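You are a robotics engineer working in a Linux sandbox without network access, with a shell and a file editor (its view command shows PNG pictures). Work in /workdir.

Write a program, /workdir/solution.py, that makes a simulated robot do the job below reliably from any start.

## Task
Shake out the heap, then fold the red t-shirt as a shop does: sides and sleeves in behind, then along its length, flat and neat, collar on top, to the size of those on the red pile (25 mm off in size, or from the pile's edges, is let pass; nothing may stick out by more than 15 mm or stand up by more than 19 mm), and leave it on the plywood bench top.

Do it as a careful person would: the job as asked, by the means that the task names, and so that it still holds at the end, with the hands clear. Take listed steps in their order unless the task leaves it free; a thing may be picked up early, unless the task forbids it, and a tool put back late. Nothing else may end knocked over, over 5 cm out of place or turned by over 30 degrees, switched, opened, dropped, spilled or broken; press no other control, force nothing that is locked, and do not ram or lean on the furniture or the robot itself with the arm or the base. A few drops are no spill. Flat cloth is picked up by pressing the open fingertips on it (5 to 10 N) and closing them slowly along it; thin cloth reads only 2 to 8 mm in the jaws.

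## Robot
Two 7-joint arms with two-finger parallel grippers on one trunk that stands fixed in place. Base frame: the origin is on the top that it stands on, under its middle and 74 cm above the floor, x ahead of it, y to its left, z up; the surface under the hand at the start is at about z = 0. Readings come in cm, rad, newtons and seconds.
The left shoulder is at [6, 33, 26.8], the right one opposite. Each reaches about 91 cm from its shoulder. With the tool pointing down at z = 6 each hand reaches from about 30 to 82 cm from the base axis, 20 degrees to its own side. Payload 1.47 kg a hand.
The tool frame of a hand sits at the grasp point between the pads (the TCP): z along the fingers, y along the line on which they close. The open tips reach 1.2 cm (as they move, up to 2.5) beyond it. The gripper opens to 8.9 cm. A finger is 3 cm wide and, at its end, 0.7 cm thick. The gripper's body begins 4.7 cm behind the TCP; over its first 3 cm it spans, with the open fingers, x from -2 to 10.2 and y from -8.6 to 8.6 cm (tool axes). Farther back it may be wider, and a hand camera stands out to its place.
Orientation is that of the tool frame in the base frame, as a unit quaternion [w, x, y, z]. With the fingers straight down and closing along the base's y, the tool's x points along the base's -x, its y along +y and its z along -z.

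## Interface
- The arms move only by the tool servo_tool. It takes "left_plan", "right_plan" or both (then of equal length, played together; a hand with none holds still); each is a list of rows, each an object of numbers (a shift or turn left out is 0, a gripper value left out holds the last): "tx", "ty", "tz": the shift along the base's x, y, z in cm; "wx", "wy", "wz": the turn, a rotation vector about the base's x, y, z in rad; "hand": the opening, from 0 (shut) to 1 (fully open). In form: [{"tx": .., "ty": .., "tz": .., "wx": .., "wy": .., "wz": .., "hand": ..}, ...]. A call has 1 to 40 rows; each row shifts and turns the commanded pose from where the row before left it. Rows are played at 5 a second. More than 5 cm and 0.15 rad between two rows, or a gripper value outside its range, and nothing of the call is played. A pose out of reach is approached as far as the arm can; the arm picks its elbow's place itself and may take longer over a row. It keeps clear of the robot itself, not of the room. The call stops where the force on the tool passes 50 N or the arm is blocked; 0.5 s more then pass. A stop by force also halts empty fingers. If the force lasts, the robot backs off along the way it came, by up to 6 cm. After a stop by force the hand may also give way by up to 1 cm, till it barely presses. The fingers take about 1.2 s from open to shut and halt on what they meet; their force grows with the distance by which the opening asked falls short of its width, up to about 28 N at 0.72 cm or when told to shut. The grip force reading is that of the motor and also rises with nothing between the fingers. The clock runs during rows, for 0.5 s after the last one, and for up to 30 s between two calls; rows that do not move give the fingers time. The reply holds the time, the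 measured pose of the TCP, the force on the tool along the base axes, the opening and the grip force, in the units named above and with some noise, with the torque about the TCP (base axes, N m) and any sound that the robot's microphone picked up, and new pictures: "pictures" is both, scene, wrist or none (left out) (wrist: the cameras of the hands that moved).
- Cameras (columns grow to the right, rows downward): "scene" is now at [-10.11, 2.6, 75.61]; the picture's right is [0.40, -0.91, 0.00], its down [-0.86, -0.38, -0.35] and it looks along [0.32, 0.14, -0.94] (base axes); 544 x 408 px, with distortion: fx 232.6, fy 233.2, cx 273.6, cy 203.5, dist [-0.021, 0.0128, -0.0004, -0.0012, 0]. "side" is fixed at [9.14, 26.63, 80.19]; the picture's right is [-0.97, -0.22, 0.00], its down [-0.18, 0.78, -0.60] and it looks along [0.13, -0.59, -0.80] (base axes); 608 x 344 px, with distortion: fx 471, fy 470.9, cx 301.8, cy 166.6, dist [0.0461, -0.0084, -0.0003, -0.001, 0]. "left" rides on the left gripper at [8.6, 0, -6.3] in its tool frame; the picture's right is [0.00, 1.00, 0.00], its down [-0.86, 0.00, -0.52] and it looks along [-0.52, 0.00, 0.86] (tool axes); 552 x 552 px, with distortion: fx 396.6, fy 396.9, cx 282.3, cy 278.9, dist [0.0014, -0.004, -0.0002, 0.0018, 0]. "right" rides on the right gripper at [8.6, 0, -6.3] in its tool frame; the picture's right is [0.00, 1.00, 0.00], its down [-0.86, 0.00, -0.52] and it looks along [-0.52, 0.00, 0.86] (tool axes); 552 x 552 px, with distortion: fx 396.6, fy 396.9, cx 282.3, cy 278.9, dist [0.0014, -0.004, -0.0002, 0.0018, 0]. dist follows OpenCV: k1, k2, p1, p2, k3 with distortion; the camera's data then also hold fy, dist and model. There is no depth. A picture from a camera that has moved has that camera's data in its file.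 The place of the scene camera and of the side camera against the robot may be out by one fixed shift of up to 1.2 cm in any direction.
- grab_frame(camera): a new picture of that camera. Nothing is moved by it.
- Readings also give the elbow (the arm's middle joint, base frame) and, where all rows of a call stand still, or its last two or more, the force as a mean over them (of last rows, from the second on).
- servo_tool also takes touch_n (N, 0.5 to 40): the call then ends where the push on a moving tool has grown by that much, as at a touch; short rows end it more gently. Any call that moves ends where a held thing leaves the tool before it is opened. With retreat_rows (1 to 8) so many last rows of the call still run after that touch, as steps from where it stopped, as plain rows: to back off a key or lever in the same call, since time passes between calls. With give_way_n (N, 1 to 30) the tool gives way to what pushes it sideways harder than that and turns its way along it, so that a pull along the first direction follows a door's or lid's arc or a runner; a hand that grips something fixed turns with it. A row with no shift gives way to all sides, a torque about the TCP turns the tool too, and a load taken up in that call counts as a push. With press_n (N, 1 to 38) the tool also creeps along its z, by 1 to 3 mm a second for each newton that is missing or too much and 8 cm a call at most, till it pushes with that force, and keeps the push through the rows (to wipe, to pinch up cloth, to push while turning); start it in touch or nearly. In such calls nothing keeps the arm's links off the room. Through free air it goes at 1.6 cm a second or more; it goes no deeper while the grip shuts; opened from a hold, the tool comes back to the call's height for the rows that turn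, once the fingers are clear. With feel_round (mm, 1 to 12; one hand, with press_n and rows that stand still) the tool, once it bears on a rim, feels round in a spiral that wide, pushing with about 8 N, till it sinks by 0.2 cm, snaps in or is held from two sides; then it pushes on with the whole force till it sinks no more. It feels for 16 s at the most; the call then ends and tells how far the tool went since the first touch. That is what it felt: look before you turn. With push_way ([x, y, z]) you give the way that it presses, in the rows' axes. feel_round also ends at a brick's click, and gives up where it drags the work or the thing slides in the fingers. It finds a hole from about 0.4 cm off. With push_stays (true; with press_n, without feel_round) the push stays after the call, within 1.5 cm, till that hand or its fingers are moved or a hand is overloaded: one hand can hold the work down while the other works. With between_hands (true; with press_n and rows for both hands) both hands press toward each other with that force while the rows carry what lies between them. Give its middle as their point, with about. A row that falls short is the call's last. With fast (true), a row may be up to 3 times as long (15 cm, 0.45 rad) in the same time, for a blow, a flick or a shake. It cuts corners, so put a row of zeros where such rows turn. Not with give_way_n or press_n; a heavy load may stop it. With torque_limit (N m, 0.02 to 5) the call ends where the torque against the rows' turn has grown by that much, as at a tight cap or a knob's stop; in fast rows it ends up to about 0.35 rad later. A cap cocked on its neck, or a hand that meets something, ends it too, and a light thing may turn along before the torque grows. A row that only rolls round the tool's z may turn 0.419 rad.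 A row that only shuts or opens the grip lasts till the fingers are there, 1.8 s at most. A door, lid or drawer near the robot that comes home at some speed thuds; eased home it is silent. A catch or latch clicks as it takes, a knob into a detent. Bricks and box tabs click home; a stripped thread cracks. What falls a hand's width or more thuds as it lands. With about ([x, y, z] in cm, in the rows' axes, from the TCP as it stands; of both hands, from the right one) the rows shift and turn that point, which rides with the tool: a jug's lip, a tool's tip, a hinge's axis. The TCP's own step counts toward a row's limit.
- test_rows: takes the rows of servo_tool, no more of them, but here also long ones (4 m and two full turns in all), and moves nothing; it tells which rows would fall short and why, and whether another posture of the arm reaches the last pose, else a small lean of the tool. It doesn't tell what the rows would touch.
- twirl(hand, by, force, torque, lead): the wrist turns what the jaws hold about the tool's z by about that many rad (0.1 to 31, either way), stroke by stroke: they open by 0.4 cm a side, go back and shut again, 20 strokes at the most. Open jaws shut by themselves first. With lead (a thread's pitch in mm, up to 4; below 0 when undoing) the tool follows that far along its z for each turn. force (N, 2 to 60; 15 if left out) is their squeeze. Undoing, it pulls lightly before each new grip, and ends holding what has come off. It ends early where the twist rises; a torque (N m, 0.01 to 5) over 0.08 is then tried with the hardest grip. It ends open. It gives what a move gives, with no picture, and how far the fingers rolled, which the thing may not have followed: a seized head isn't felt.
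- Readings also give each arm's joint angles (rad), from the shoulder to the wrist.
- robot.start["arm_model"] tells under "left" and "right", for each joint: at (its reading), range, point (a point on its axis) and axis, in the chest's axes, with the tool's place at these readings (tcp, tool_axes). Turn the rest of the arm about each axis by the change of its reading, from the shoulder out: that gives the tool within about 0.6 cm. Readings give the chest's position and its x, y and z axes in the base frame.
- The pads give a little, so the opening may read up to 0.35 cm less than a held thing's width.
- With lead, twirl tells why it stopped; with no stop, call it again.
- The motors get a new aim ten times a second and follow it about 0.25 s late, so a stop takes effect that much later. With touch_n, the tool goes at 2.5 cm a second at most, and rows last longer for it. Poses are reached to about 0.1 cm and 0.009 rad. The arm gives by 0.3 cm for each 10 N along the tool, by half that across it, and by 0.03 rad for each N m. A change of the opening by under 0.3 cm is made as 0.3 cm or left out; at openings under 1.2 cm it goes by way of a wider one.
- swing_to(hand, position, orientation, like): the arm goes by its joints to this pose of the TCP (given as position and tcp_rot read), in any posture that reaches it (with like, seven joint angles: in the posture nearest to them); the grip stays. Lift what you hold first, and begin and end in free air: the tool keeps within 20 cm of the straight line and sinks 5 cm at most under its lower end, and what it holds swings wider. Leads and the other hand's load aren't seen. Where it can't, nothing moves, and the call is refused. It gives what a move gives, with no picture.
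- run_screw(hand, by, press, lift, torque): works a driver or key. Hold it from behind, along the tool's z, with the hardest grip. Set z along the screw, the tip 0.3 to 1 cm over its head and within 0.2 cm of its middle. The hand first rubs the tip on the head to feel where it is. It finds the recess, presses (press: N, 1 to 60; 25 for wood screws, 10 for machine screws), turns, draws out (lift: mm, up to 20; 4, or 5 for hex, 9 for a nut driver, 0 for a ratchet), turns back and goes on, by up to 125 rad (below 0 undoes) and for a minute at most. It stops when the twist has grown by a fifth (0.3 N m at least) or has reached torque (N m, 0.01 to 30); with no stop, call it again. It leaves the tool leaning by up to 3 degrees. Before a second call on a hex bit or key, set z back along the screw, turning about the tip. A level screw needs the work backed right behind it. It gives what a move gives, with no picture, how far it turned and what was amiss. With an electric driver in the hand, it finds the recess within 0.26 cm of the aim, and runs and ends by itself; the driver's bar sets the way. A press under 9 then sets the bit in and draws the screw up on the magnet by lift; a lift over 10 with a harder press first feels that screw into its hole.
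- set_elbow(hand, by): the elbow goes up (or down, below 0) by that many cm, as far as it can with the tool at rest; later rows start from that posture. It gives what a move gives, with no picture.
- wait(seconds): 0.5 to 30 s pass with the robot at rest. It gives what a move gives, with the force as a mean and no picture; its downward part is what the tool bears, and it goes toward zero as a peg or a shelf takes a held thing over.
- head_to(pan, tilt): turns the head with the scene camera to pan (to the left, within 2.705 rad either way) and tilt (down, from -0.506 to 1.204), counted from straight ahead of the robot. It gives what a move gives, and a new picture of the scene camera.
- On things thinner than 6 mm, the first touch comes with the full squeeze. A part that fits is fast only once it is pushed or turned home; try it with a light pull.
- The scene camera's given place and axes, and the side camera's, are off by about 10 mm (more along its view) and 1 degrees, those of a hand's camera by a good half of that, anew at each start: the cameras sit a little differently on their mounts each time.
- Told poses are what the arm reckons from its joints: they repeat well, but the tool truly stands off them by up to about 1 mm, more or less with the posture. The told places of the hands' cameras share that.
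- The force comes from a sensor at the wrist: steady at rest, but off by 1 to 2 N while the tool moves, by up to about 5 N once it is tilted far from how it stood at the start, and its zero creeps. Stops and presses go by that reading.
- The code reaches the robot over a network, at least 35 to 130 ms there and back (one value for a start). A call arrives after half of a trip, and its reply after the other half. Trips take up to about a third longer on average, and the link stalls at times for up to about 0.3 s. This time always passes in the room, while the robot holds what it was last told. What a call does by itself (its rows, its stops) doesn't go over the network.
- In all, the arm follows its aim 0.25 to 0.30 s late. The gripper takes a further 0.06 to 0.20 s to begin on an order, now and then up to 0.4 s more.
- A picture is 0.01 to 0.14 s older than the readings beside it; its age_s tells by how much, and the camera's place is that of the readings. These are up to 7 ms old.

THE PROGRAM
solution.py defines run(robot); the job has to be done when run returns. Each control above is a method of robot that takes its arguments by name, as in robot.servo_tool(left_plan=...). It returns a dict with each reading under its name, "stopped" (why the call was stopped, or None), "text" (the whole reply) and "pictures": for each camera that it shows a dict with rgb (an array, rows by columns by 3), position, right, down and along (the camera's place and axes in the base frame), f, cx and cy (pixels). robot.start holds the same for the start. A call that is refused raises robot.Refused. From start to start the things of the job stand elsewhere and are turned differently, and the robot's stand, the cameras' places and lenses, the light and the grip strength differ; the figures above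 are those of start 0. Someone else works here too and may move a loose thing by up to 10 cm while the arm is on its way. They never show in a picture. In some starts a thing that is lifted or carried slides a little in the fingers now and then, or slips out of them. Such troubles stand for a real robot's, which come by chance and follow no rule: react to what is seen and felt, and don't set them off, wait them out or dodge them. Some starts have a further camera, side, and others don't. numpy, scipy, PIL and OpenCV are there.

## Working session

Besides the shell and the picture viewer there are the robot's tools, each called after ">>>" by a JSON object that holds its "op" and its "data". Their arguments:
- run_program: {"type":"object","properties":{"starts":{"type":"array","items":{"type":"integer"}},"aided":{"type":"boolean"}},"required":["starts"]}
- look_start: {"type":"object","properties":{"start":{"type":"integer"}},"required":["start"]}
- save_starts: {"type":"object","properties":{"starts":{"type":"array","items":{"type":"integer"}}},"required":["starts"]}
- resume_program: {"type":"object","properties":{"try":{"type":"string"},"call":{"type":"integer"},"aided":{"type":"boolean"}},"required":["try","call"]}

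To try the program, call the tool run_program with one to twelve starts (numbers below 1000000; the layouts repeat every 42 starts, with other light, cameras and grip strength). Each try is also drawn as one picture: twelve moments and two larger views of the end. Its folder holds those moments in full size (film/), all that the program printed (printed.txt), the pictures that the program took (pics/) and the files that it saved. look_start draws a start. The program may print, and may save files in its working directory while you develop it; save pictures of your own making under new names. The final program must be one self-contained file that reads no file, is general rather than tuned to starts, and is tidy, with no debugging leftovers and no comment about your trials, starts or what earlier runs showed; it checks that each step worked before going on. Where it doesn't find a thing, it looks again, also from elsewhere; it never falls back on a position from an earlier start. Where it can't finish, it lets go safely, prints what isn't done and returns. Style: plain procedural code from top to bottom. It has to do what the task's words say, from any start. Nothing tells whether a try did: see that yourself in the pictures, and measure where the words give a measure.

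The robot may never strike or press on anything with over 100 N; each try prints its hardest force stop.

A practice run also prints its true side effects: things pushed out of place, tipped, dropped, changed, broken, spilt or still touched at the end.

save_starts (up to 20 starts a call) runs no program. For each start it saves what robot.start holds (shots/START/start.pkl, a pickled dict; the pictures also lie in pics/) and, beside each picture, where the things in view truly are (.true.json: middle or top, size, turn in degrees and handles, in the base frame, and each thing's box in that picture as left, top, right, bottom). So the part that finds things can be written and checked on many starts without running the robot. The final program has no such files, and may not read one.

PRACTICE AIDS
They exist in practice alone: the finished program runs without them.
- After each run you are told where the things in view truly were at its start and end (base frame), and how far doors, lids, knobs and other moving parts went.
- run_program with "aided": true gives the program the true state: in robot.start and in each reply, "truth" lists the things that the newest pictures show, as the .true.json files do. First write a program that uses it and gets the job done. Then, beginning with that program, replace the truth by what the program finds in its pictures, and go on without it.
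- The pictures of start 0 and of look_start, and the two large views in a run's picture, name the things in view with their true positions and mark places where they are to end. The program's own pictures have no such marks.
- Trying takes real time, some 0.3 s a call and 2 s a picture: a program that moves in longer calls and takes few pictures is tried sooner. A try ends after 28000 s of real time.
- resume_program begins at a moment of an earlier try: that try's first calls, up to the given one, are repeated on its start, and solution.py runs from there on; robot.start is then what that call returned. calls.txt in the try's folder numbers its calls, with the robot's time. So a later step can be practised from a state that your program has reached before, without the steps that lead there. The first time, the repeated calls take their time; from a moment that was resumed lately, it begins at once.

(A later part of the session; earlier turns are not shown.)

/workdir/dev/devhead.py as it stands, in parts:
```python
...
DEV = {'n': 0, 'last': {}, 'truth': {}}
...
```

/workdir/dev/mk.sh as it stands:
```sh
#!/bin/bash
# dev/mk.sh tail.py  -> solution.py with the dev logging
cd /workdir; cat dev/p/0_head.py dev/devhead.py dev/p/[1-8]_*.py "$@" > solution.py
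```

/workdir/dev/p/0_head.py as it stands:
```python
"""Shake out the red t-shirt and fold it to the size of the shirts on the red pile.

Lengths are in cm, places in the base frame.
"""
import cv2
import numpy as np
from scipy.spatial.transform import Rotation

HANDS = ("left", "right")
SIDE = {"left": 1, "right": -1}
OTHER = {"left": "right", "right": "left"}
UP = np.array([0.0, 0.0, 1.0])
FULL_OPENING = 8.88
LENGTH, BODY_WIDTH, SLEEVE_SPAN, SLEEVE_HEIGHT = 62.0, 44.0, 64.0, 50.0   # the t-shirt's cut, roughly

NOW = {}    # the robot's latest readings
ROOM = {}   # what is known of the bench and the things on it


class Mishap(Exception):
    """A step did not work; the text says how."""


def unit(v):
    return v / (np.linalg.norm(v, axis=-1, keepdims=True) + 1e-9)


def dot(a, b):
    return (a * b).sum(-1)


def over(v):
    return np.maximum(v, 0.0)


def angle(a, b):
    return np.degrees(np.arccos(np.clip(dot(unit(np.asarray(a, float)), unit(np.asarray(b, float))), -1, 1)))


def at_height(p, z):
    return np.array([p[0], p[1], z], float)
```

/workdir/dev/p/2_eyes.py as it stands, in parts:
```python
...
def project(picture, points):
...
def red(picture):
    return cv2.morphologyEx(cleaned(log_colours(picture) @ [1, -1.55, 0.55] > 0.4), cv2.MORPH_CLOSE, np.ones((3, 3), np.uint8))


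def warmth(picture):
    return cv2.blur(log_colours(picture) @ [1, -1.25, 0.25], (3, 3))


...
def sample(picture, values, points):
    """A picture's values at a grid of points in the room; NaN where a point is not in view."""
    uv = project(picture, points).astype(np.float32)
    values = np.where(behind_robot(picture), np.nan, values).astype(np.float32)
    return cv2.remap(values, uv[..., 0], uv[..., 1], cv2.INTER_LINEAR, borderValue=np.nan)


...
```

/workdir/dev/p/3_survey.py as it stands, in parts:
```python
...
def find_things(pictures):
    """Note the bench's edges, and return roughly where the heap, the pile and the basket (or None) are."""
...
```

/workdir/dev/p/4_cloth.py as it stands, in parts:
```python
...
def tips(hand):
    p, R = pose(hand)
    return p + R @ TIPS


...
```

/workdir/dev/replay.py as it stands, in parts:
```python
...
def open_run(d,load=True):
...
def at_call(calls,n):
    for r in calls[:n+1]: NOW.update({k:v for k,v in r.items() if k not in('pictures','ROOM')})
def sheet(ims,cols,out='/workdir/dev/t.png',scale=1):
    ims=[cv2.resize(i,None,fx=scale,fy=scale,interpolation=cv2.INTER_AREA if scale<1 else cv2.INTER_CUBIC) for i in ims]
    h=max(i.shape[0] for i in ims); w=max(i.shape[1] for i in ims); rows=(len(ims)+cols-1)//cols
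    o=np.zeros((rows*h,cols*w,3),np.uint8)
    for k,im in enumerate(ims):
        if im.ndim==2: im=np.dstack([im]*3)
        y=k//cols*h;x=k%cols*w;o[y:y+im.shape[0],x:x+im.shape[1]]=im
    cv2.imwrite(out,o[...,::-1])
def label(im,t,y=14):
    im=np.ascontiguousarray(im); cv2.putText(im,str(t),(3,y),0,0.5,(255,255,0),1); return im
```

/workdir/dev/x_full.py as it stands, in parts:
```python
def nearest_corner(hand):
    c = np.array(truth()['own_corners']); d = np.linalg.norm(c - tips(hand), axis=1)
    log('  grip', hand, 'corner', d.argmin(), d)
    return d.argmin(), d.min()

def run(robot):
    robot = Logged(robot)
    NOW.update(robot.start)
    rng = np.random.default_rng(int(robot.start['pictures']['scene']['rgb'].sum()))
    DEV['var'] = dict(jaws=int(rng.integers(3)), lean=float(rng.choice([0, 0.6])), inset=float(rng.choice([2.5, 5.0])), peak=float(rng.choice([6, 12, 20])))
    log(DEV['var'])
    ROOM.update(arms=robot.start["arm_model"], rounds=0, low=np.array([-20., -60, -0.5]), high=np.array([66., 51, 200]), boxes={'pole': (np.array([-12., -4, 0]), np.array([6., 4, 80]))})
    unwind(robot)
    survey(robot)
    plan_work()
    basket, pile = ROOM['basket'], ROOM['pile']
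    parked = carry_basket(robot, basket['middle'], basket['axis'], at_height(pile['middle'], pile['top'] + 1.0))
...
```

>>> {"op": "run_program", "data": {"starts": [15,21,39,23,19,57,63,81,65,61], "aided": true}}

```text
start 15: the program ran to its end; ended at 56 s after 28 calls; force stops 0; side effects: none; picture: runs/011_start15/film.png
truly, at the start (base frame, cm): plywood bench top top [34.0, -27.0, 0.0], turned -90.0 degrees; red t-shirt middle [19.6, -12.5, 4.1], its own corners (two of the hem, then the upper outer ends) [[29.1, -11.2, 0.9], [18.8, -14.7, 0.1], [28.2, -1.8, 0.8], [27.1, -18.9, 0.1]], the middle of its top edge [9.0, -9.1, 0.4], 12% lying open; washing basket middle [45.0, 17.1, 4.3], turned 175.0 degrees; folded red t-shirt middle [18.6, -59.4, 3.7], turned -102.0 degrees; folded red t-shirt middle [20.1, -59.1, 1.7], turned -104.0 degrees; shirt board middle [19.3, -59.2, 0.4], turned -103.0 degrees
truly, at the end (base frame, cm): plywood bench top top [34.0, -27.0, 0.0], turned -90.0 degrees; red t-shirt middle [19.6, -12.5, 4.1], its own corners (two of the hem, then the upper outer ends) [[29.1, -11.2, 0.9], [18.8, -14.7, 0.1], [28.3, -1.8, 0.7], [27.1, -18.9, 0.1]], the middle of its top edge [9.0, -9.1, 0.4], 12% lying open; washing basket middle [45.4, 17.3, 4.3], turned 175.0 degrees
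bare D (2.6, 0.0, 20.2, 2.47) again 0.0 20.6
bare A (3.7, 0.0, 20.9, 2.46) again 0.0 21.0
bare C (4.2, 0.0, 20.0, 2.44) again 0.0 19.5
bare B (2.3, 0.0, 18.1, 2.47) again 0.0 17.3
cloth D (2.6, 0.0, 19.7, 4.0) again 0.0 19.9
cloth A (3.4, 0.0, 21.4, 4.02) again 0.0 20.9

start 21: the program ran to its end; ended at 57 s after 28 calls; force stops 0; side effects: none; picture: runs/011_start21/film.png
truly, at the start (base frame, cm): plywood bench top top [34.0, -27.0, 0.0], turned -90.0 degrees; red t-shirt middle [19.6, -12.5, 4.1], its own corners (two of the hem, then the upper outer ends) [[29.1, -11.2, 0.9], [18.8, -14.7, 0.1], [28.2, -1.8, 0.8], [27.2, -18.9, 0.1]], the middle of its top edge [9.0, -9.1, 0.4], 12% lying open; washing basket middle [48.5, 15.9, 4.3], turned -169.0 degrees; folded red t-shirt middle [16.2, -67.5, 3.7], turned -85.0 degrees; folded red t-shirt middle [17.7, -66.6, 1.7], turned -88.0 degrees; shirt board middle [16.8, -67.1, 0.4], turned -87.0 degrees
truly, at the end (base frame, cm): plywood bench top top [34.0, -27.0, 0.0], turned -90.0 degrees; red t-shirt middle [19.6, -12.5, 4.1], its own corners (two of the hem, then the upper outer ends) [[29.1, -11.2, 0.9], [18.8, -14.7, 0.1], [28.3, -1.8, 0.7], [27.2, -18.9, 0.1]], the middle of its top edge [9.0, -9.1, 0.4], 12% lying open; washing basket middle [48.5, 16.0, 4.3], turned -170.0 degrees
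bare D (2.9, 0.0, 21.7, 2.45) again 0.0 22.7
bare B (2.3, 0.0, 23.1, 2.44) again 0.0 22.7
bare A (3.5, 0.0, 22.2, 2.44) again 0.0 22.3
bare C (3.9, 0.0, 22.6, 2.43) again 0.0 22.9
cloth D (2.9, 0.0, 22.4, 4.06) again 0.0 23.0
cloth B (2.3, 0.0, 21.7, 4.02) again 0.0 22.4

start 39: the program ran to its end; ended at 27 s after 12 calls; force stops 0; side effects: none; picture: runs/011_start39/film.png
truly, at the start (base frame, cm): plywood bench top top [21.0, -8.0, 0.0], turned 90.0 degrees; red t-shirt middle [35.4, -22.5, 4.1], its own corners (two of the hem, then the upper outer ends) [[25.9, -23.8, 0.9], [36.2, -20.3, 0.1], [26.8, -33.2, 0.8], [27.9, -16.1, 0.1]], the middle of its top edge [46.0, -25.9, 0.4], 12% lying open; washing basket middle [26.0, -59.7, 4.3], turned 10.0 degrees; folded red t-shirt middle [37.6, 31.5, 3.7], turned 88.0 degrees; folded red t-shirt middle [35.9, 31.5, 1.7], turned 86.0 degrees
truly, at the end (base frame, cm): plywood bench top top [21.0, -8.0, 0.0], turned 90.0 degrees; red t-shirt middle [35.4, -22.6, 3.6], its own corners (two of the hem, then the upper outer ends) [[25.9, -23.8, 0.9], [36.2, -20.3, 0.1], [26.1, -34.0, 1.3], [27.8, -16.0, 0.1]], the middle of its top edge [46.1, -26.0, 0.4], 12% lying open; washing basket middle [26.0, -59.7, 4.3], turned 10.0 degrees; folded red t-shirt middle [37.6, 31.5, 3.7], turned 88.0 degrees; folded red t-shirt middle [35.9, 31.5, 1.7], turned 86.0 degrees; shirt board middle [36.9, 31.2, 0.4], turned 87.0 degrees
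cloth C (4.2, 0.32, 22.2, 3.13) again 0.32 21.6
cloth A (3.9, 0.36, 28.3, 3.2) again 0.32 28.2

start 23: the program ran to its end; ended at 38 s after 12 calls; force stops 0; side effects: none; picture: runs/011_start23/film.png
truly, at the start (base frame, cm): plywood bench top top [21.0, -18.0, 0.0], turned 90.0 degrees; red t-shirt middle [35.4, -32.5, 4.1], its own corners (two of the hem, then the upper outer ends) [[25.9, -33.8, 0.9], [36.2, -30.3, 0.1], [26.7, -43.2, 0.8], [27.9, -26.1, 0.1]], the middle of its top edge [46.0, -36.0, 0.4], 12% lying open; washing basket middle [27.4, -63.3, 4.3], turned -25.0 degrees; folded red t-shirt middle [36.7, 21.9, 3.7], turned 106.0 degrees; folded red t-shirt middle [35.6, 21.0, 1.7], turned 103.0 degrees; shirt board middle [36.2, 21.4, 0.4], turned 105.0 degrees
truly, at the end (base frame, cm): plywood bench top top [21.0, -18.0, 0.0], turned 90.0 degrees; red t-shirt middle [35.4, -32.6, 3.6], its own corners (two of the hem, then the upper outer ends) [[25.9, -33.8, 0.9], [36.2, -30.3, 0.1], [26.2, -44.1, 1.7], [27.8, -26.0, 0.1]], the middle of its top edge [46.0, -36.0, 0.4], 12% lying open; washing basket middle [27.4, -63.3, 4.3], turned -25.0 degrees; folded red t-shirt middle [36.7, 21.9, 3.7], turned 106.0 degrees; folded red t-shirt middle [35.6, 21.0, 1.7], turned 103.0 degrees; shirt board middle [36.2, 21.4, 0.4], turned 105.0 degrees
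cloth D (7.8, 0.41, 5.6, 3.18) again 0.41 5.6
cloth A (8.2, 0.83, 3.0, 3.17) again 0.36 15.2

start 19: the program ran to its end; ended at 26 s after 12 calls; force stops 0; side effects: none; picture: runs/011_start19/film.png
truly, at the start (base frame, cm): plywood bench top top [21.0, 22.0, 0.0], turned 90.0 degrees; red t-shirt middle [35.4, 7.5, 4.1], its own corners (two of the hem, then the upper outer ends) [[25.9, 6.2, 0.9], [36.2, 9.7, 0.1], [26.8, -3.2, 0.8], [27.9, 13.9, 0.1]], the middle of its top edge [46.0, 4.0, 0.4], 12% lying open; folded red t-shirt middle [31.8, 62.8, 3.7], turned 75.0 degrees; folded red t-shirt middle [30.4, 62.2, 1.7], turned 72.0 degrees; shirt board middle [31.1, 62.6, 0.4], turned 73.0 degrees; washing basket middle [30.4, -28.5, 4.3], turned 20.0 degrees
truly, at the end (base frame, cm): plywood bench top top [21.0, 22.0, 0.0], turned 90.0 degrees; red t-shirt middle [35.4, 7.3, 3.9], its own corners (two of the hem, then the upper outer ends) [[25.9, 6.2, 0.9], [36.2, 9.7, 0.1], [26.9, -3.8, 1.2], [27.8, 13.9, 0.1]], the middle of its top edge [46.0, 4.0, 0.4], 12% lying open; washing basket middle [30.4, -28.5, 4.3], turned 20.0 degrees
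cloth A (3.6, 0.4, 27.7, 3.03) again 0.4 28.1
cloth B (2.5, 0.36, 27.8, 3.04) again 0.36 27.8

start 57: the program ran to its end; ended at 59 s after 28 calls; force stops 0; side effects: none; picture: runs/011_start57/film.png
truly, at the start (base frame, cm): plywood bench top top [34.0, -27.0, 0.0], turned -90.0 degrees; red t-shirt middle [19.6, -12.5, 4.1], its own corners (two of the hem, then the upper outer ends) [[29.1, -11.2, 0.9], [18.8, -14.7, 0.1], [28.2, -1.8, 0.8], [27.2, -18.9, 0.1]], the middle of its top edge [9.0, -9.1, 0.4], 12% lying open; washing basket middle [45.0, 17.1, 4.3], turned 175.0 degrees; folded red t-shirt middle [18.6, -59.4, 3.7], turned -102.0 degrees; folded red t-shirt middle [20.1, -59.1, 1.7], turned -104.0 degrees; shirt board middle [19.3, -59.1, 0.4], turned -103.0 degrees
truly, at the end (base frame, cm): plywood bench top top [34.0, -27.0, 0.0], turned -90.0 degrees; red t-shirt middle [19.6, -12.5, 4.1], its own corners (two of the hem, then the upper outer ends) [[29.1, -11.2, 0.9], [18.8, -14.7, 0.1], [28.3, -1.8, 0.8], [27.2, -18.9, 0.1]], the middle of its top edge [9.0, -9.1, 0.4], 12% lying open; washing basket middle [45.2, 17.4, 4.3], turned 175.0 degrees
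bare C (3.7, 0.0, 22.3, 2.43) again 0.0 22.7
bare D (2.7, 0.0, 22.6, 2.42) again 0.0 22.7
bare B (2.1, 0.0, 20.1, 2.44) again 0.0 20.4
bare A (4.0, 0.0, 23.1, 2.43) again 0.0 22.5
cloth C (3.7, 0.0, 22.8, 3.94) again 0.0 22.7
cloth D (2.9, 0.0, 22.7, 3.99) again 0.0 22.9

start 63: the program ran to its end; ended at 60 s after 28 calls; force stops 0; side effects: none; picture: runs/011_start63/film.png
truly, at the start (base frame, cm): plywood bench top top [34.0, -27.0, 0.0], turned -90.0 degrees; red t-shirt middle [19.6, -12.5, 4.1], its own corners (two of the hem, then the upper outer ends) [[29.1, -11.2, 0.9], [18.8, -14.7, 0.1], [28.2, -1.8, 0.8], [27.2, -18.9, 0.1]], the middle of its top edge [9.0, -9.1, 0.4], 12% lying open; washing basket middle [48.5, 15.9, 4.3], turned -169.0 degrees; folded red t-shirt middle [16.2, -67.5, 3.7], turned -85.0 degrees; folded red t-shirt middle [17.7, -66.6, 1.7], turned -88.0 degrees; shirt board middle [16.8, -67.1, 0.4], turned -87.0 degrees
truly, at the end (base frame, cm): plywood bench top top [34.0, -27.0, 0.0], turned -90.0 degrees; red t-shirt middle [19.6, -12.5, 4.1], its own corners (two of the hem, then the upper outer ends) [[29.1, -11.2, 0.9], [18.8, -14.7, 0.1], [28.3, -1.8, 0.7], [27.2, -18.9, 0.1]], the middle of its top edge [9.0, -9.1, 0.4], 12% lying open; washing basket middle [48.6, 16.1, 4.3], turned -169.0 degrees
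bare D (2.6, 0.0, 22.8, 2.42) again 0.0 22.8
bare C (8.2, 0.0, 1.4, 2.43) again 0.0 1.7
bare A (3.5, 0.0, 23.0, 2.43) again 0.0 23.0
bare B (2.2, 0.0, 16.0, 2.43) again 0.0 15.6
cloth D (2.6, 0.0, 20.3, 3.97) again 0.0 20.6
cloth C (3.6, 0.0, 22.5, 3.98) again 0.0 22.3

start 81: the program ran to its end; ended at 29 s after 12 calls; force stops 0; side effects: none; picture: runs/011_start81/film.png
truly, at the start (base frame, cm): plywood bench top top [21.0, -8.0, 0.0], turned 90.0 degrees; red t-shirt middle [35.4, -22.5, 4.1], its own corners (two of the hem, then the upper outer ends) [[25.9, -23.8, 0.9], [36.2, -20.3, 0.1], [26.8, -33.2, 0.8], [27.9, -16.1, 0.1]], the middle of its top edge [46.0, -26.0, 0.4], 12% lying open; washing basket middle [26.0, -59.7, 4.3], turned 10.0 degrees
truly, at the end (base frame, cm): plywood bench top top [21.0, -8.0, 0.0], turned 90.0 degrees; red t-shirt middle [35.3, -22.7, 3.6], its own corners (two of the hem, then the upper outer ends) [[25.9, -23.8, 0.9], [36.2, -20.3, 0.1], [26.2, -35.1, 1.5], [27.8, -16.0, 0.1]], the middle of its top edge [46.0, -26.0, 0.4], 12% lying open; washing basket middle [26.0, -59.7, 4.3], turned 10.0 degrees; folded red t-shirt middle [37.6, 31.5, 3.7], turned 88.0 degrees; folded red t-shirt middle [35.9, 31.5, 1.7], turned 86.0 degrees; shirt board middle [36.9, 31.2, 0.4], turned 87.0 degrees
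cloth D (7.3, 0.34, 8.5, 3.17) again 0.34 8.6
cloth B (2.2, 0.3, 27.5, 3.22) again 0.27 26.7

start 65: the program ran to its end; ended at 30 s after 12 calls; force stops 0; side effects: none; picture: runs/011_start65/film.png
truly, at the start (base frame, cm): plywood bench top top [21.0, -18.0, 0.0], turned 90.0 degrees; red t-shirt middle [35.4, -32.5, 4.1], its own corners (two of the hem, then the upper outer ends) [[25.9, -33.8, 0.9], [36.2, -30.3, 0.1], [26.7, -43.2, 0.8], [27.9, -26.1, 0.1]], the middle of its top edge [46.0, -36.0, 0.4], 12% lying open; washing basket middle [27.4, -63.3, 4.3], turned -25.0 degrees; folded red t-shirt middle [36.7, 21.9, 3.7], turned 106.0 degrees; folded red t-shirt middle [35.6, 21.0, 1.7], turned 103.0 degrees; shirt board middle [36.2, 21.4, 0.4], turned 105.0 degrees
truly, at the end (base frame, cm): plywood bench top top [21.0, -18.0, 0.0], turned 90.0 degrees; red t-shirt middle [35.3, -32.6, 3.6], its own corners (two of the hem, then the upper outer ends) [[25.9, -33.8, 0.9], [36.2, -30.3, 0.1], [26.4, -44.6, 1.5], [27.8, -26.1, 0.1]], the middle of its top edge [46.0, -36.0, 0.4], 12% lying open; washing basket middle [27.4, -63.3, 4.3], turned -25.0 degrees; folded red t-shirt middle [36.7, 21.9, 3.7], turned 106.0 degrees; folded red t-shirt middle [35.6, 21.0, 1.7], turned 103.0 degrees; shirt board middle [36.2, 21.4, 0.4], turned 105.0 degrees
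cloth C (3.7, 0.36, 26.0, 3.14) again 0.36 26.3
cloth D (7.5, 0.48, 7.3, 3.21) again 0.44 7.3

start 61: the program ran to its end; ended at 27 s after 12 calls; force stops 0; side effects: none; picture: runs/011_start61/film.png
truly, at the start (base frame, cm): plywood bench top top [21.0, 22.0, 0.0], turned 90.0 degrees; red t-shirt middle [35.4, 7.5, 4.1], its own corners (two of the hem, then the upper outer ends) [[25.9, 6.2, 0.9], [36.2, 9.7, 0.1], [26.8, -3.2, 0.8], [27.9, 13.9, 0.1]], the middle of its top edge [46.0, 4.1, 0.4], 12% lying open; folded red t-shirt middle [31.8, 62.8, 3.7], turned 75.0 degrees; folded red t-shirt middle [30.4, 62.2, 1.7], turned 72.0 degrees; shirt board middle [31.1, 62.6, 0.4], turned 73.0 degrees; washing basket middle [30.4, -28.5, 4.3], turned 20.0 degrees
truly, at the end (base frame, cm): plywood bench top top [21.0, 22.0, 0.0], turned 90.0 degrees; red t-shirt middle [35.5, 7.3, 3.9], its own corners (two of the hem, then the upper outer ends) [[25.9, 6.2, 0.9], [36.2, 9.7, 0.1], [26.5, -4.6, 0.9], [27.8, 13.9, 0.1]], the middle of its top edge [46.0, 4.0, 0.4], 12% lying open; washing basket middle [30.4, -28.5, 4.3], turned 20.0 degrees
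cloth C (3.8, 0.37, 22.7, 3.01) again 0.37 22.3
cloth B (2.4, 0.31, 28.2, 3.05) again 0.31 27.5
```

```bash
cd /workdir; cat > dev/lg.py <<'E'
import pickle,glob,numpy as np
def calls(d):
    c=[];f=open(f'/workdir/runs/{d}/calls.pkl','rb')
    while True:
        try:c.append(pickle.load(f))
        except Exception:break
    return c
E
python3 - <<'E'
import sys; sys.path.insert(0,'/workdir/dev')
from lg import *
for s in (0,15,17,21,5,6,11,23,39):
    c=calls(f'010_start{s}'); out=[]
    for a,b,d in zip(c,c[1:],c[2:]+c[-1:]):
        for h in ('left','right'):
          if h+'_grip_width' in b and h+'_grip_width' in a and a[h+'_grip_width']>3 and b[h+'_grip_width']<2 and 'pinch' not in b['tag']:
            out.append(f"{b['tag'].split()[0]} {b['tag'].split()[1][:5]} {b['clock']-a['clock']:.1f}s {h[0]} {b[h+'_grip_width']}/{b[h+'_grasp_force']}>{d.get(h+'_grasp_force')}")
    print(s,' | '.join(out))
E
grep -A3 -E '^#1[2-4]' runs/010_start5/log.txt | cut -c1-180
```

```text
0 6rows look_ 1.9s l 0.0/21.8>21.5 | 6rows look_ 1.9s r 0.0/22.8>22.7 | 1rows carry 1.9s r 0.41/26.0>26.5 | 4rows look_ 1.5s r 0.0/22.5>22.7 | 5rows catch 6.9s l 0.29/13.0>12.9 | 5rows catch 6.9s r 0.0/0.4>0.5 | 5rows catch 6.9s r 0.12/0.1>0.1 | 5rows catch 6.9s r 0.36/2.6>2.6 | 5rows catch 3.9s r 0.31/27.8>28.0
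15 6rows look_ 2.0s l 0.0/20.1>20.8 | 6rows look_ 2.0s r 0.0/20.9>21.1 | 1rows carry 1.6s r 0.4/24.4>23.7 | 4rows look_ 1.5s r 0.0/21.7>21.4 | 5rows catch 6.9s l 0.24/5.6>5.2 | 5rows catch 6.8s l 0.33/11.1>9.9 | 4rows catch 2.8s l 0.2/26.1>25.9
17 6rows look_ 1.9s l 0.0/17.1>17.4 | 6rows look_ 1.9s r 0.0/17.4>17.8 | 1rows carry 1.9s r 0.41/20.6>20.6 | 4rows look_ 1.6s r 0.0/18.0>17.8 | 5rows catch 3.3s l 0.23/21.7>22.0 | 4rows catch 2.9s r 0.29/21.8>21.9 | 4rows catch 3.7s r 0.23/21.9>21.9
21 6rows look_ 1.9s l 0.0/21.9>22.8 | 6rows look_ 1.9s r 0.0/22.6>22.5 | 1rows carry 1.7s r 0.4/25.9>26.5 | 4rows look_ 1.8s r 0.0/21.0>20.7 | 5rows catch 3.1s l 0.0/22.8>22.5 | 5rows catch 3.3s l 0.14/28.1>27.6 | 5rows catch 6.9s l 0.29/4.8>4.5
5 6rows look_ 2.0s l 0.0/19.2>18.7 | 6rows look_ 2.0s r 0.0/17.7>17.8 | 1rows carry 1.8s r 0.38/21.9>18.3
6 6rows look_ 1.8s l 0.0/16.7>17.1 | 6rows look_ 1.8s r 0.0/17.4>17.1 | 1rows carry 1.8s r 0.39/19.0>18.8 | 4rows catch 3.1s l 0.33/21.0>20.2 | 5rows catch 3.3s r 0.27/21.1>20.5 | 4rows catch 6.7s r 0.27/6.8>7.2 | 5rows catch 6.9s r 0.27/7.2>6.7 | 5rows catch 6.9s r 0.27/8.4>8.7
11 6rows look_ 1.8s l 0.0/22.0>22.6 | 6rows look_ 1.8s r 0.0/21.4>21.5 | 1rows carry 1.8s l 0.42/25.4>24.8 | 4rows look_ 1.7s l 0.0/19.9>20.1 | 4rows catch 6.7s r 0.27/11.2>11.6 | 4rows catch 6.6s r 0.19/9.4>9.7 | 4rows catch 3.9s r 0.23/26.8>26.9 | 4rows catch 3.2s r 0.23/26.5>26.5
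23 6rows look_ 1.8s l 0.0/17.5>18.0 | 6rows look_ 1.8s r 0.0/17.9>17.8 | 1rows carry 1.7s r 0.41/20.2>20.3 | 4rows catch 2.8s l 0.0/18.0>17.8
39 6rows look_ 1.8s l 0.0/22.9>22.8 | 6rows look_ 1.8s r 0.0/17.8>18.4 | 1rows carry 1.6s r 0.4/26.2>26.3 | 4rows catch 3.8s l 0.4/27.9>27.7 | 5rows catch 6.9s l 0.36/8.9>9.0 | 4rows catch 2.9s l 0.0/22.8>22.4 | 4rows catch 6.7s l 0.52/4.1>3.8 | 5rows catch 6.8s l 0.44/8.5>8.5
#12 [   59 cpu 1.3] 26.1 12rows carry_basket   
    r [30.17, -66.02, 6.18] F [0.2, -0.1, 0.2] w 4.93/0.2 q [0.1, 0.2, -1.0, 2.5, 0.3, 0.6, -1.5] el [15, -37, 55] off 5 tilt 0
#13 [   62 cpu 1.3] 27.9 1rows carry_basket   
    r [30.19, -66.01, 6.2] F [0.12, -0.42, 0.42] w 0.38/21.9 q [0.1, 0.2, -1.0, 2.5, 0.3, 0.6, -1.5] el [15, -37, 55] off 5 tilt 0
#14 [   66 cpu 1.4] 29.8 21rows carry_basket stopped in row 7 (right hand): the held thing left the tool; the commanded pose is now the measured one  SOUND ['heard: thud']
    r [42.27, -50.6, 23.25] F [0.2, -0.4, 0.1] w 0.0/18.3 q [0.4, -0.3, -0.8, 2.3, -0.2, 1.1, -0.6] el [2, -38, 56] off 7 tilt 0
```

```bash
cd /workdir; dev/mk.sh dev/x_full.py; grep -E '^#2[4-9]|tip|MISHAP' runs/010_start23/log.txt | head -12 | cut -c1-150; cat > /tmp/a.py <<'E'
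import sys; sys.path.insert(0,'/workdir/dev')
from replay import *
ims=[]
for s,ns in ((23,(24,26,27)),(21,(24,25,26,28,29,30)),(39,(34,35,36))):
  calls=open_run(f'010_start{s}')
  for r in calls:
    if r['n'] in ns and r['pictures']:
        for c,p in list(r['pictures'].items())[:1]:
                im=p['rgb'].copy()
                cs,_=cv2.findContours(red(p),cv2.RETR_LIST,cv2.CHAIN_APPROX_NONE); cv2.drawContours(im,cs,-1,(0,255,255),1)
                for k,q in enumerate(r['T']['own_corners']+[r['T']['neck']] if r['T'] else []):
                    u=project(p,q); cv2.circle(im,(int(u[0]),int(u[1])),5,(0,255,0),1); cv2.putText(im,str(k),(int(u[0])+5,int(u[1])),0,.8,(0,255,0),2)
                ims.append(label(im,f"{s} {r['n']} {c}"))
print(len(ims))
sheet(ims[:12],4,scale=0.6)
E
python3 /tmp/a.py
```

```text
#24 [  534 cpu 2.9] 65.2 17rows catch_lowest   
  tip by scene [ 35.8 -18.4   8. ]
#25 [  571 cpu 3.0] 67.4 6rows catch_lowest   
MISHAP the hanging shirt was not seen
#26 [  585 cpu 3.0] 68.2 1rows    
#27 [  656 cpu 3.2] 71.3 10rows catch_lowest  WARN {'l short': 34.5, 'l basket/3': 1.4} 
  tip by scene [ 35.9 -18.1   8.6]
#28 [  692 cpu 3.3] 73.4 6rows catch_lowest   
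MISHAP the hanging shirt was not seen
#29 [  708 cpu 3.3] 74.2 1rows    
  tip by scene [ 36.  -17.9   9.1]
MISHAP the hanging shirt was not seen
12
```

View /workdir/dev/t.png

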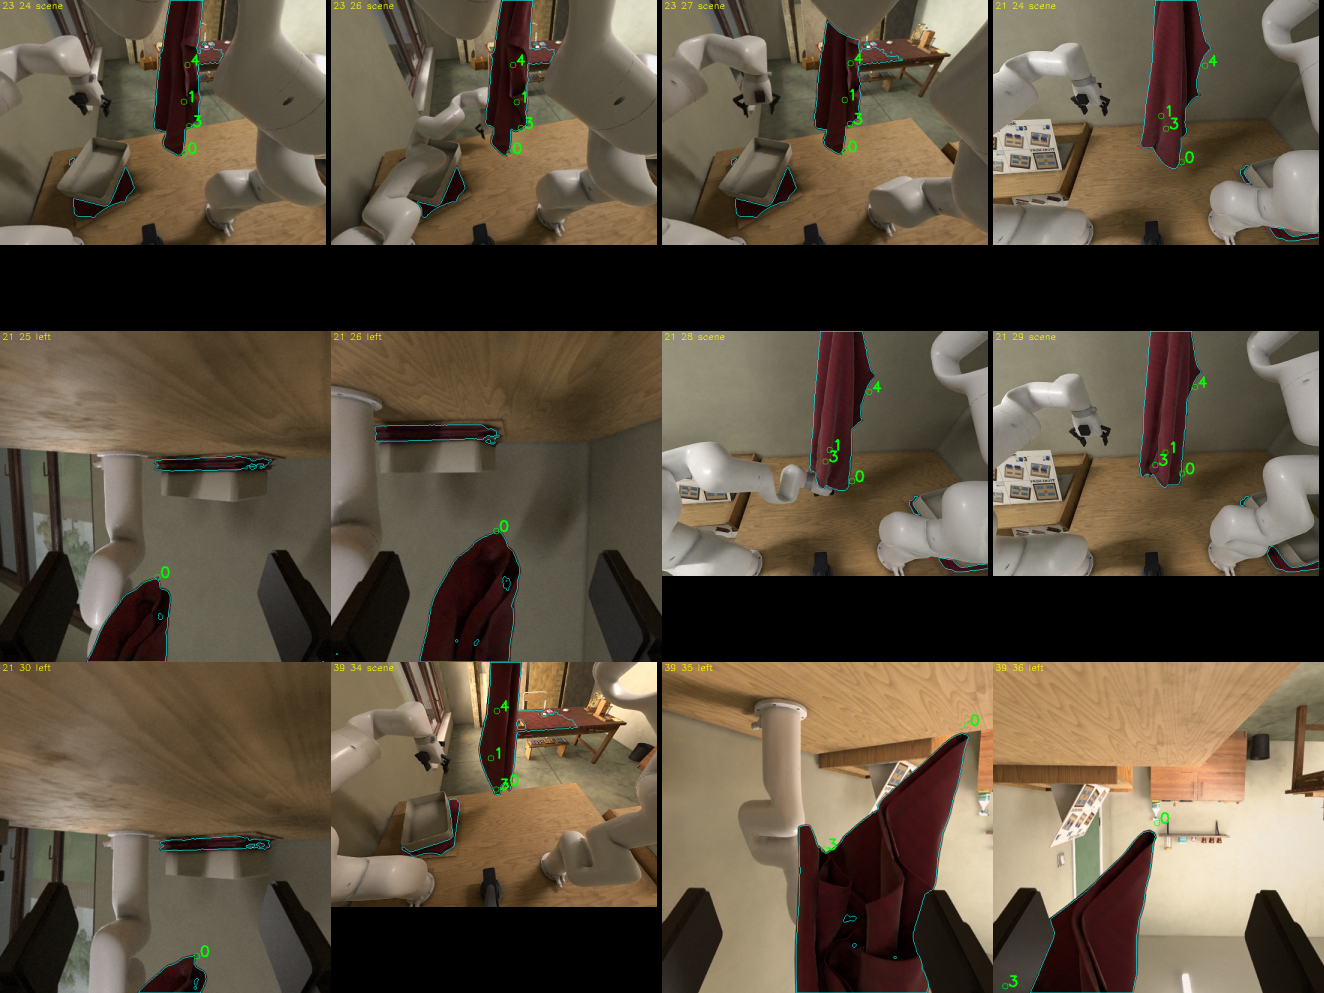

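```bash
cd /workdir; cat > /tmp/a.py <<'E'
import sys; sys.path.insert(0,'/workdir/dev')
from replay import *
ims=[]
for s in (0,15,17,21,6,11,39):
  calls=open_run(f'010_start{s}')
  for r in calls:
    if r['tag'].startswith('5rows shake'):
        p=r['pictures']['scene']; at_call(calls,r['n']); l,rr=tips('left'),tips('right'); m=(l+rr)/2; d=unit(l-rr)
        P=m+np.arange(5,-60,-.25)[:,None,None]*UP+np.arange(45,-45,-.25)[None,:,None]*d
        uv=project(p,P).astype(np.float32); im=cv2.remap(p['rgb'],uv[...,0],uv[...,1],1)
        k=sample(p,red(p),P); im[np.isnan(k)]//=2
        cs,_=cv2.findContours((k>.5).astype(np.uint8),cv2.RETR_LIST,cv2.CHAIN_APPROX_NONE); cv2.drawContours(im,cs,-1,(0,255,255),1)
        for k,q in enumerate(r['T']['own_corners']+[r['T']['neck']]):
            u=((45-(q-m)@d)*4,(5-(q-m)[2])*4); cv2.circle(im,(int(u[0]),int(u[1])),3,(0,255,0),1); cv2.putText(im,str(k),(int(u[0])+5,int(u[1])+8),0,.6,(0,255,0),2)
        ims.append(label(im,f"{s} {r['n']} {np.linalg.norm(l-rr):.0f}",250))
print(len(ims))
sheet(ims[:16],4)
E
python3 /tmp/a.py
```

```text
16
```

View /workdir/dev/t.png

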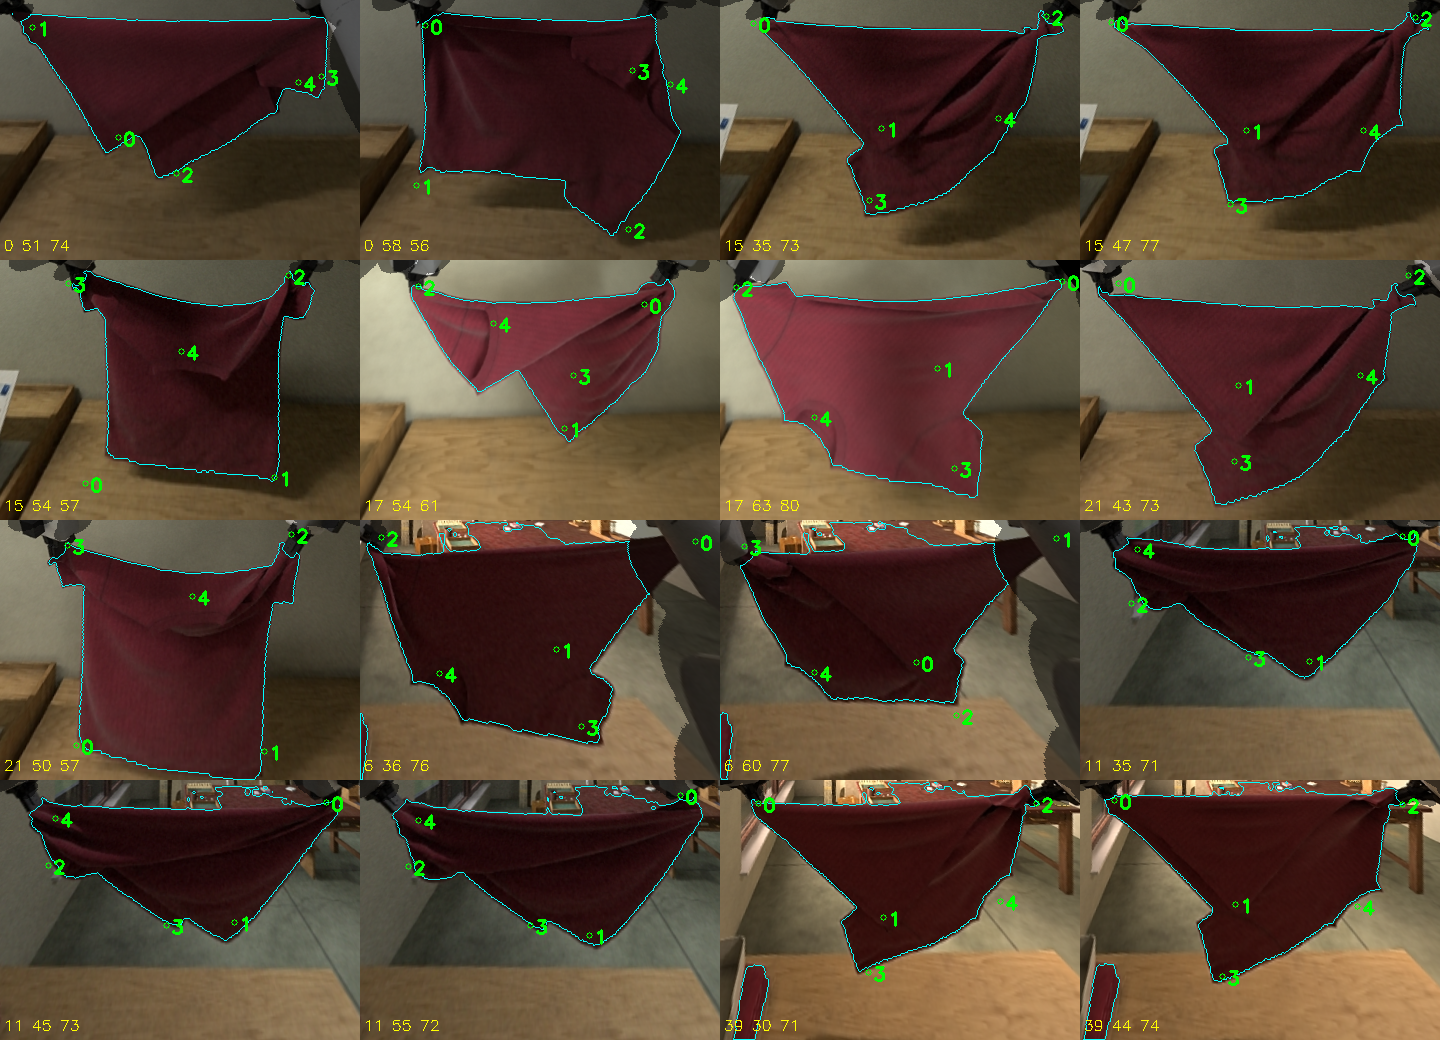

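```bash
cd /workdir; cat > /tmp/a.py <<'E'
import sys; sys.path.insert(0,'/workdir/dev')
from replay import *
ims=[];log=lambda *a:None
import replay; replay.log=log
for s in (1,2,19,17):
  calls=open_run(f'010_start{s}')
  pics=[r['pictures'][h] for r in calls if 'look_round' in r['tag'] for h in HANDS]
  ROOM['low']=np.array([-20,-60,-.5]);ROOM['high']=np.array([66.,51,200])
  find_things(pics); g,rd=DEV['maps']; print(s,ROOM['wood'])
  ims.append(label(cv2.resize((np.nan_to_num(g,nan=.3)*255).astype(np.uint8)[::-1,::-1],None,fx=1.25,fy=1.25),s))
  k=0 if s!=19 else 1
  ims.append(pics[k]['rgb']); w=warmth(pics[k]); ims.append(np.clip((w-ROOM['wood'][pics[k]['name']]+.2)*800,0,255).astype(np.uint8))
sheet(ims,6,scale=.45)
E
python3 /tmp/a.py
```

```text
1 {'left': np.float64(0.11228350930743747), 'right': np.float64(0.12326408359739514)}
2 {'left': np.float64(0.11657094160715738), 'right': np.float64(0.12319171561135187)}
19 {'left': np.float64(0.09206170307265388), 'right': np.float64(0.06347556908925374)}
17 {'left': np.float64(0.07305063340399), 'right': np.float64(0.11988256639904446)}
```

View /workdir/dev/t.png

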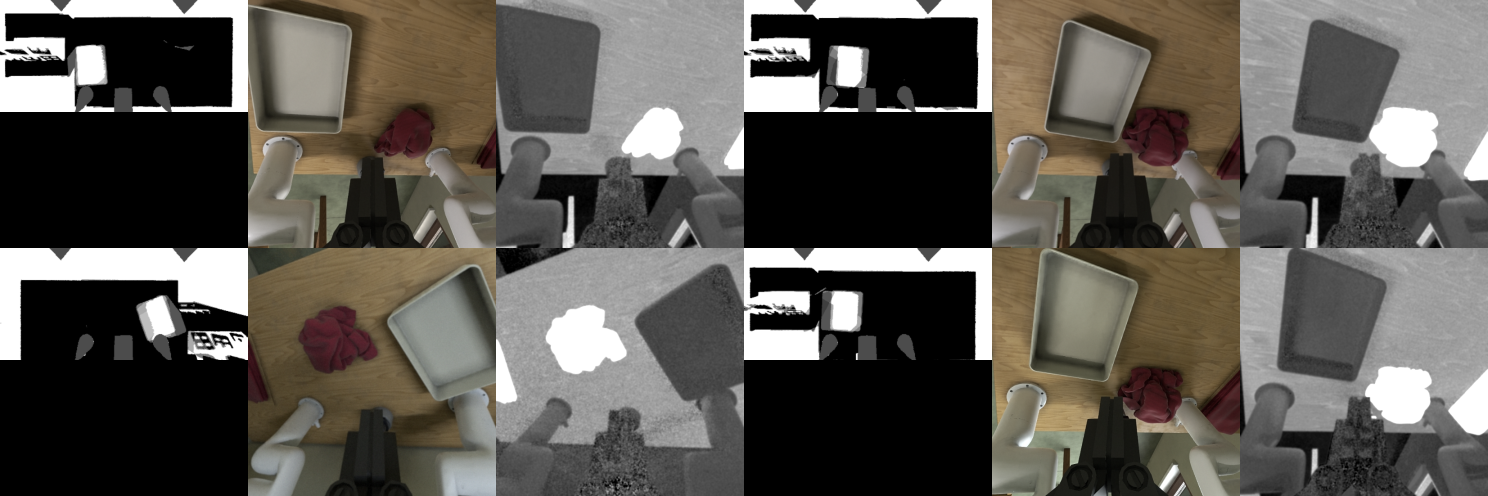

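```bash
cd /workdir; grep -h -E '  bench|floor' runs/010_start*/log.txt | cut -c1-200; ls -d runs/010_start*|tr '\n' ' '; cat > /tmp/a.py <<'E'
import sys; sys.path.insert(0,'/workdir/dev')
from replay import *
ims=[];log=lambda *a:None
import replay; replay.log=log
for s in (1,2,19,17,23,0):
  calls=open_run(f'010_start{s}')
  pics=[r['pictures'][h] for r in calls if 'look_round' in r['tag'] for h in HANDS]
  ROOM['low']=np.array([-20,-60,-.5]);ROOM['high']=np.array([66.,51,200])
  find_things(pics); g,rd=DEV['maps']
  ims.append(label(cv2.resize((np.nan_to_num(g,nan=.3)*255).astype(np.uint8)[::-1,::-1],None,fx=1.5,fy=1.5),s))
sheet(ims,2)
E
python3 /tmp/a.py
```

```text
  floor 4551 0.03 0.0024
  bench 73.5 [-92.  48.] False heap [17.7 -7.6  0. ] 1280 pile [ 17.1 -67.6   0. ] 4826 basket [46.3 30.8  0. ]
  floor 4320 0.01 0.0031
  bench 74.0 [-96.   26.9] False heap [ 18.5 -11.5   0. ] 1511 pile [ 20.1 -72.    0. ] 4539 basket None
  floor 5200 0.66 0.0111
  bench 60.0 [-47.5  90. ] True heap [35.5  5.8  0. ] 1519 pile [31.7 62.9  0. ] 4418 basket [ 28.5 -24.5   0. ]
  floor 4640 0.09 0.0028
  bench 73.5 [-94.   41.5] False heap [ 17.9 -11.5   0. ] 1649 pile [ 16.6 -60.1   0. ] 4407 basket [44.8 20.1  0. ]
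  floor 5200 0.14 0.0021
  bench 68.5 [-95.  27.] False heap [ 12.2 -12.2   0. ] 1593 pile [ 10.1 -61.4   0. ] 4539 basket [34.1 17.5  0. ]
  floor 5200 0.9 0.0103
  bench 60.5 [-26.5  90.5] True heap [34.6  6.3  0. ] 1518 pile [31.9 64.   0. ] 4355 basket None
  floor 4400 0.02 0.0028
  bench 73.5 [-97.  -8.] False heap [ 16.2 -14.6   0. ] 1127 pile [ 14.3 -70.8   0. ] 4590 basket None
  floor 4560 -0.02 0.0026
  bench 74.0 [-95.5  26.5] False heap [ 17.9 -11.7   0. ] 1690 pile [ 14.3 -69.4   0. ] 4567 basket [48.5 17.1  0. ]
  floor 5200 0.93 0.0166
  bench 60.5 [-87.5  50. ] True heap [ 33.9 -33.9   0. ] 1658 pile [37.3 21.9  0. ] 4007 basket [ 27.2 -71.4   0. ]
  floor 5200 0.75 0.0122
  bench 60.5 [-76.5  61. ] True heap [ 34.1 -23.    0. ] 1586 pile [37.2 32.7  0. ] 4221 basket [ 28.  -62.7   0. ]
  floor 5200 0.92 0.0239
  bench 60.5 [-77.  61.] True heap [ 34.6 -25.    0. ] 1778 pile [34.7 35.5  0. ] 4242 basket [ 28.4 -62.1   0. ]
  floor 5200 0.85 0.0162
  bench 60.0 [-78.   60.5] True heap [ 34.1 -25.1   0. ] 1841 pile [37.3 22.3  0. ] 4003 basket [ 28.5 -64.5   0. ]
runs/010_start0 runs/010_start1 runs/010_start11 runs/010_start15 runs/010_start17 runs/010_start19 runs/010_start2 runs/010_start21 runs/010_start23 runs/010_start39 runs/010_start5 runs/010_start6 
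```

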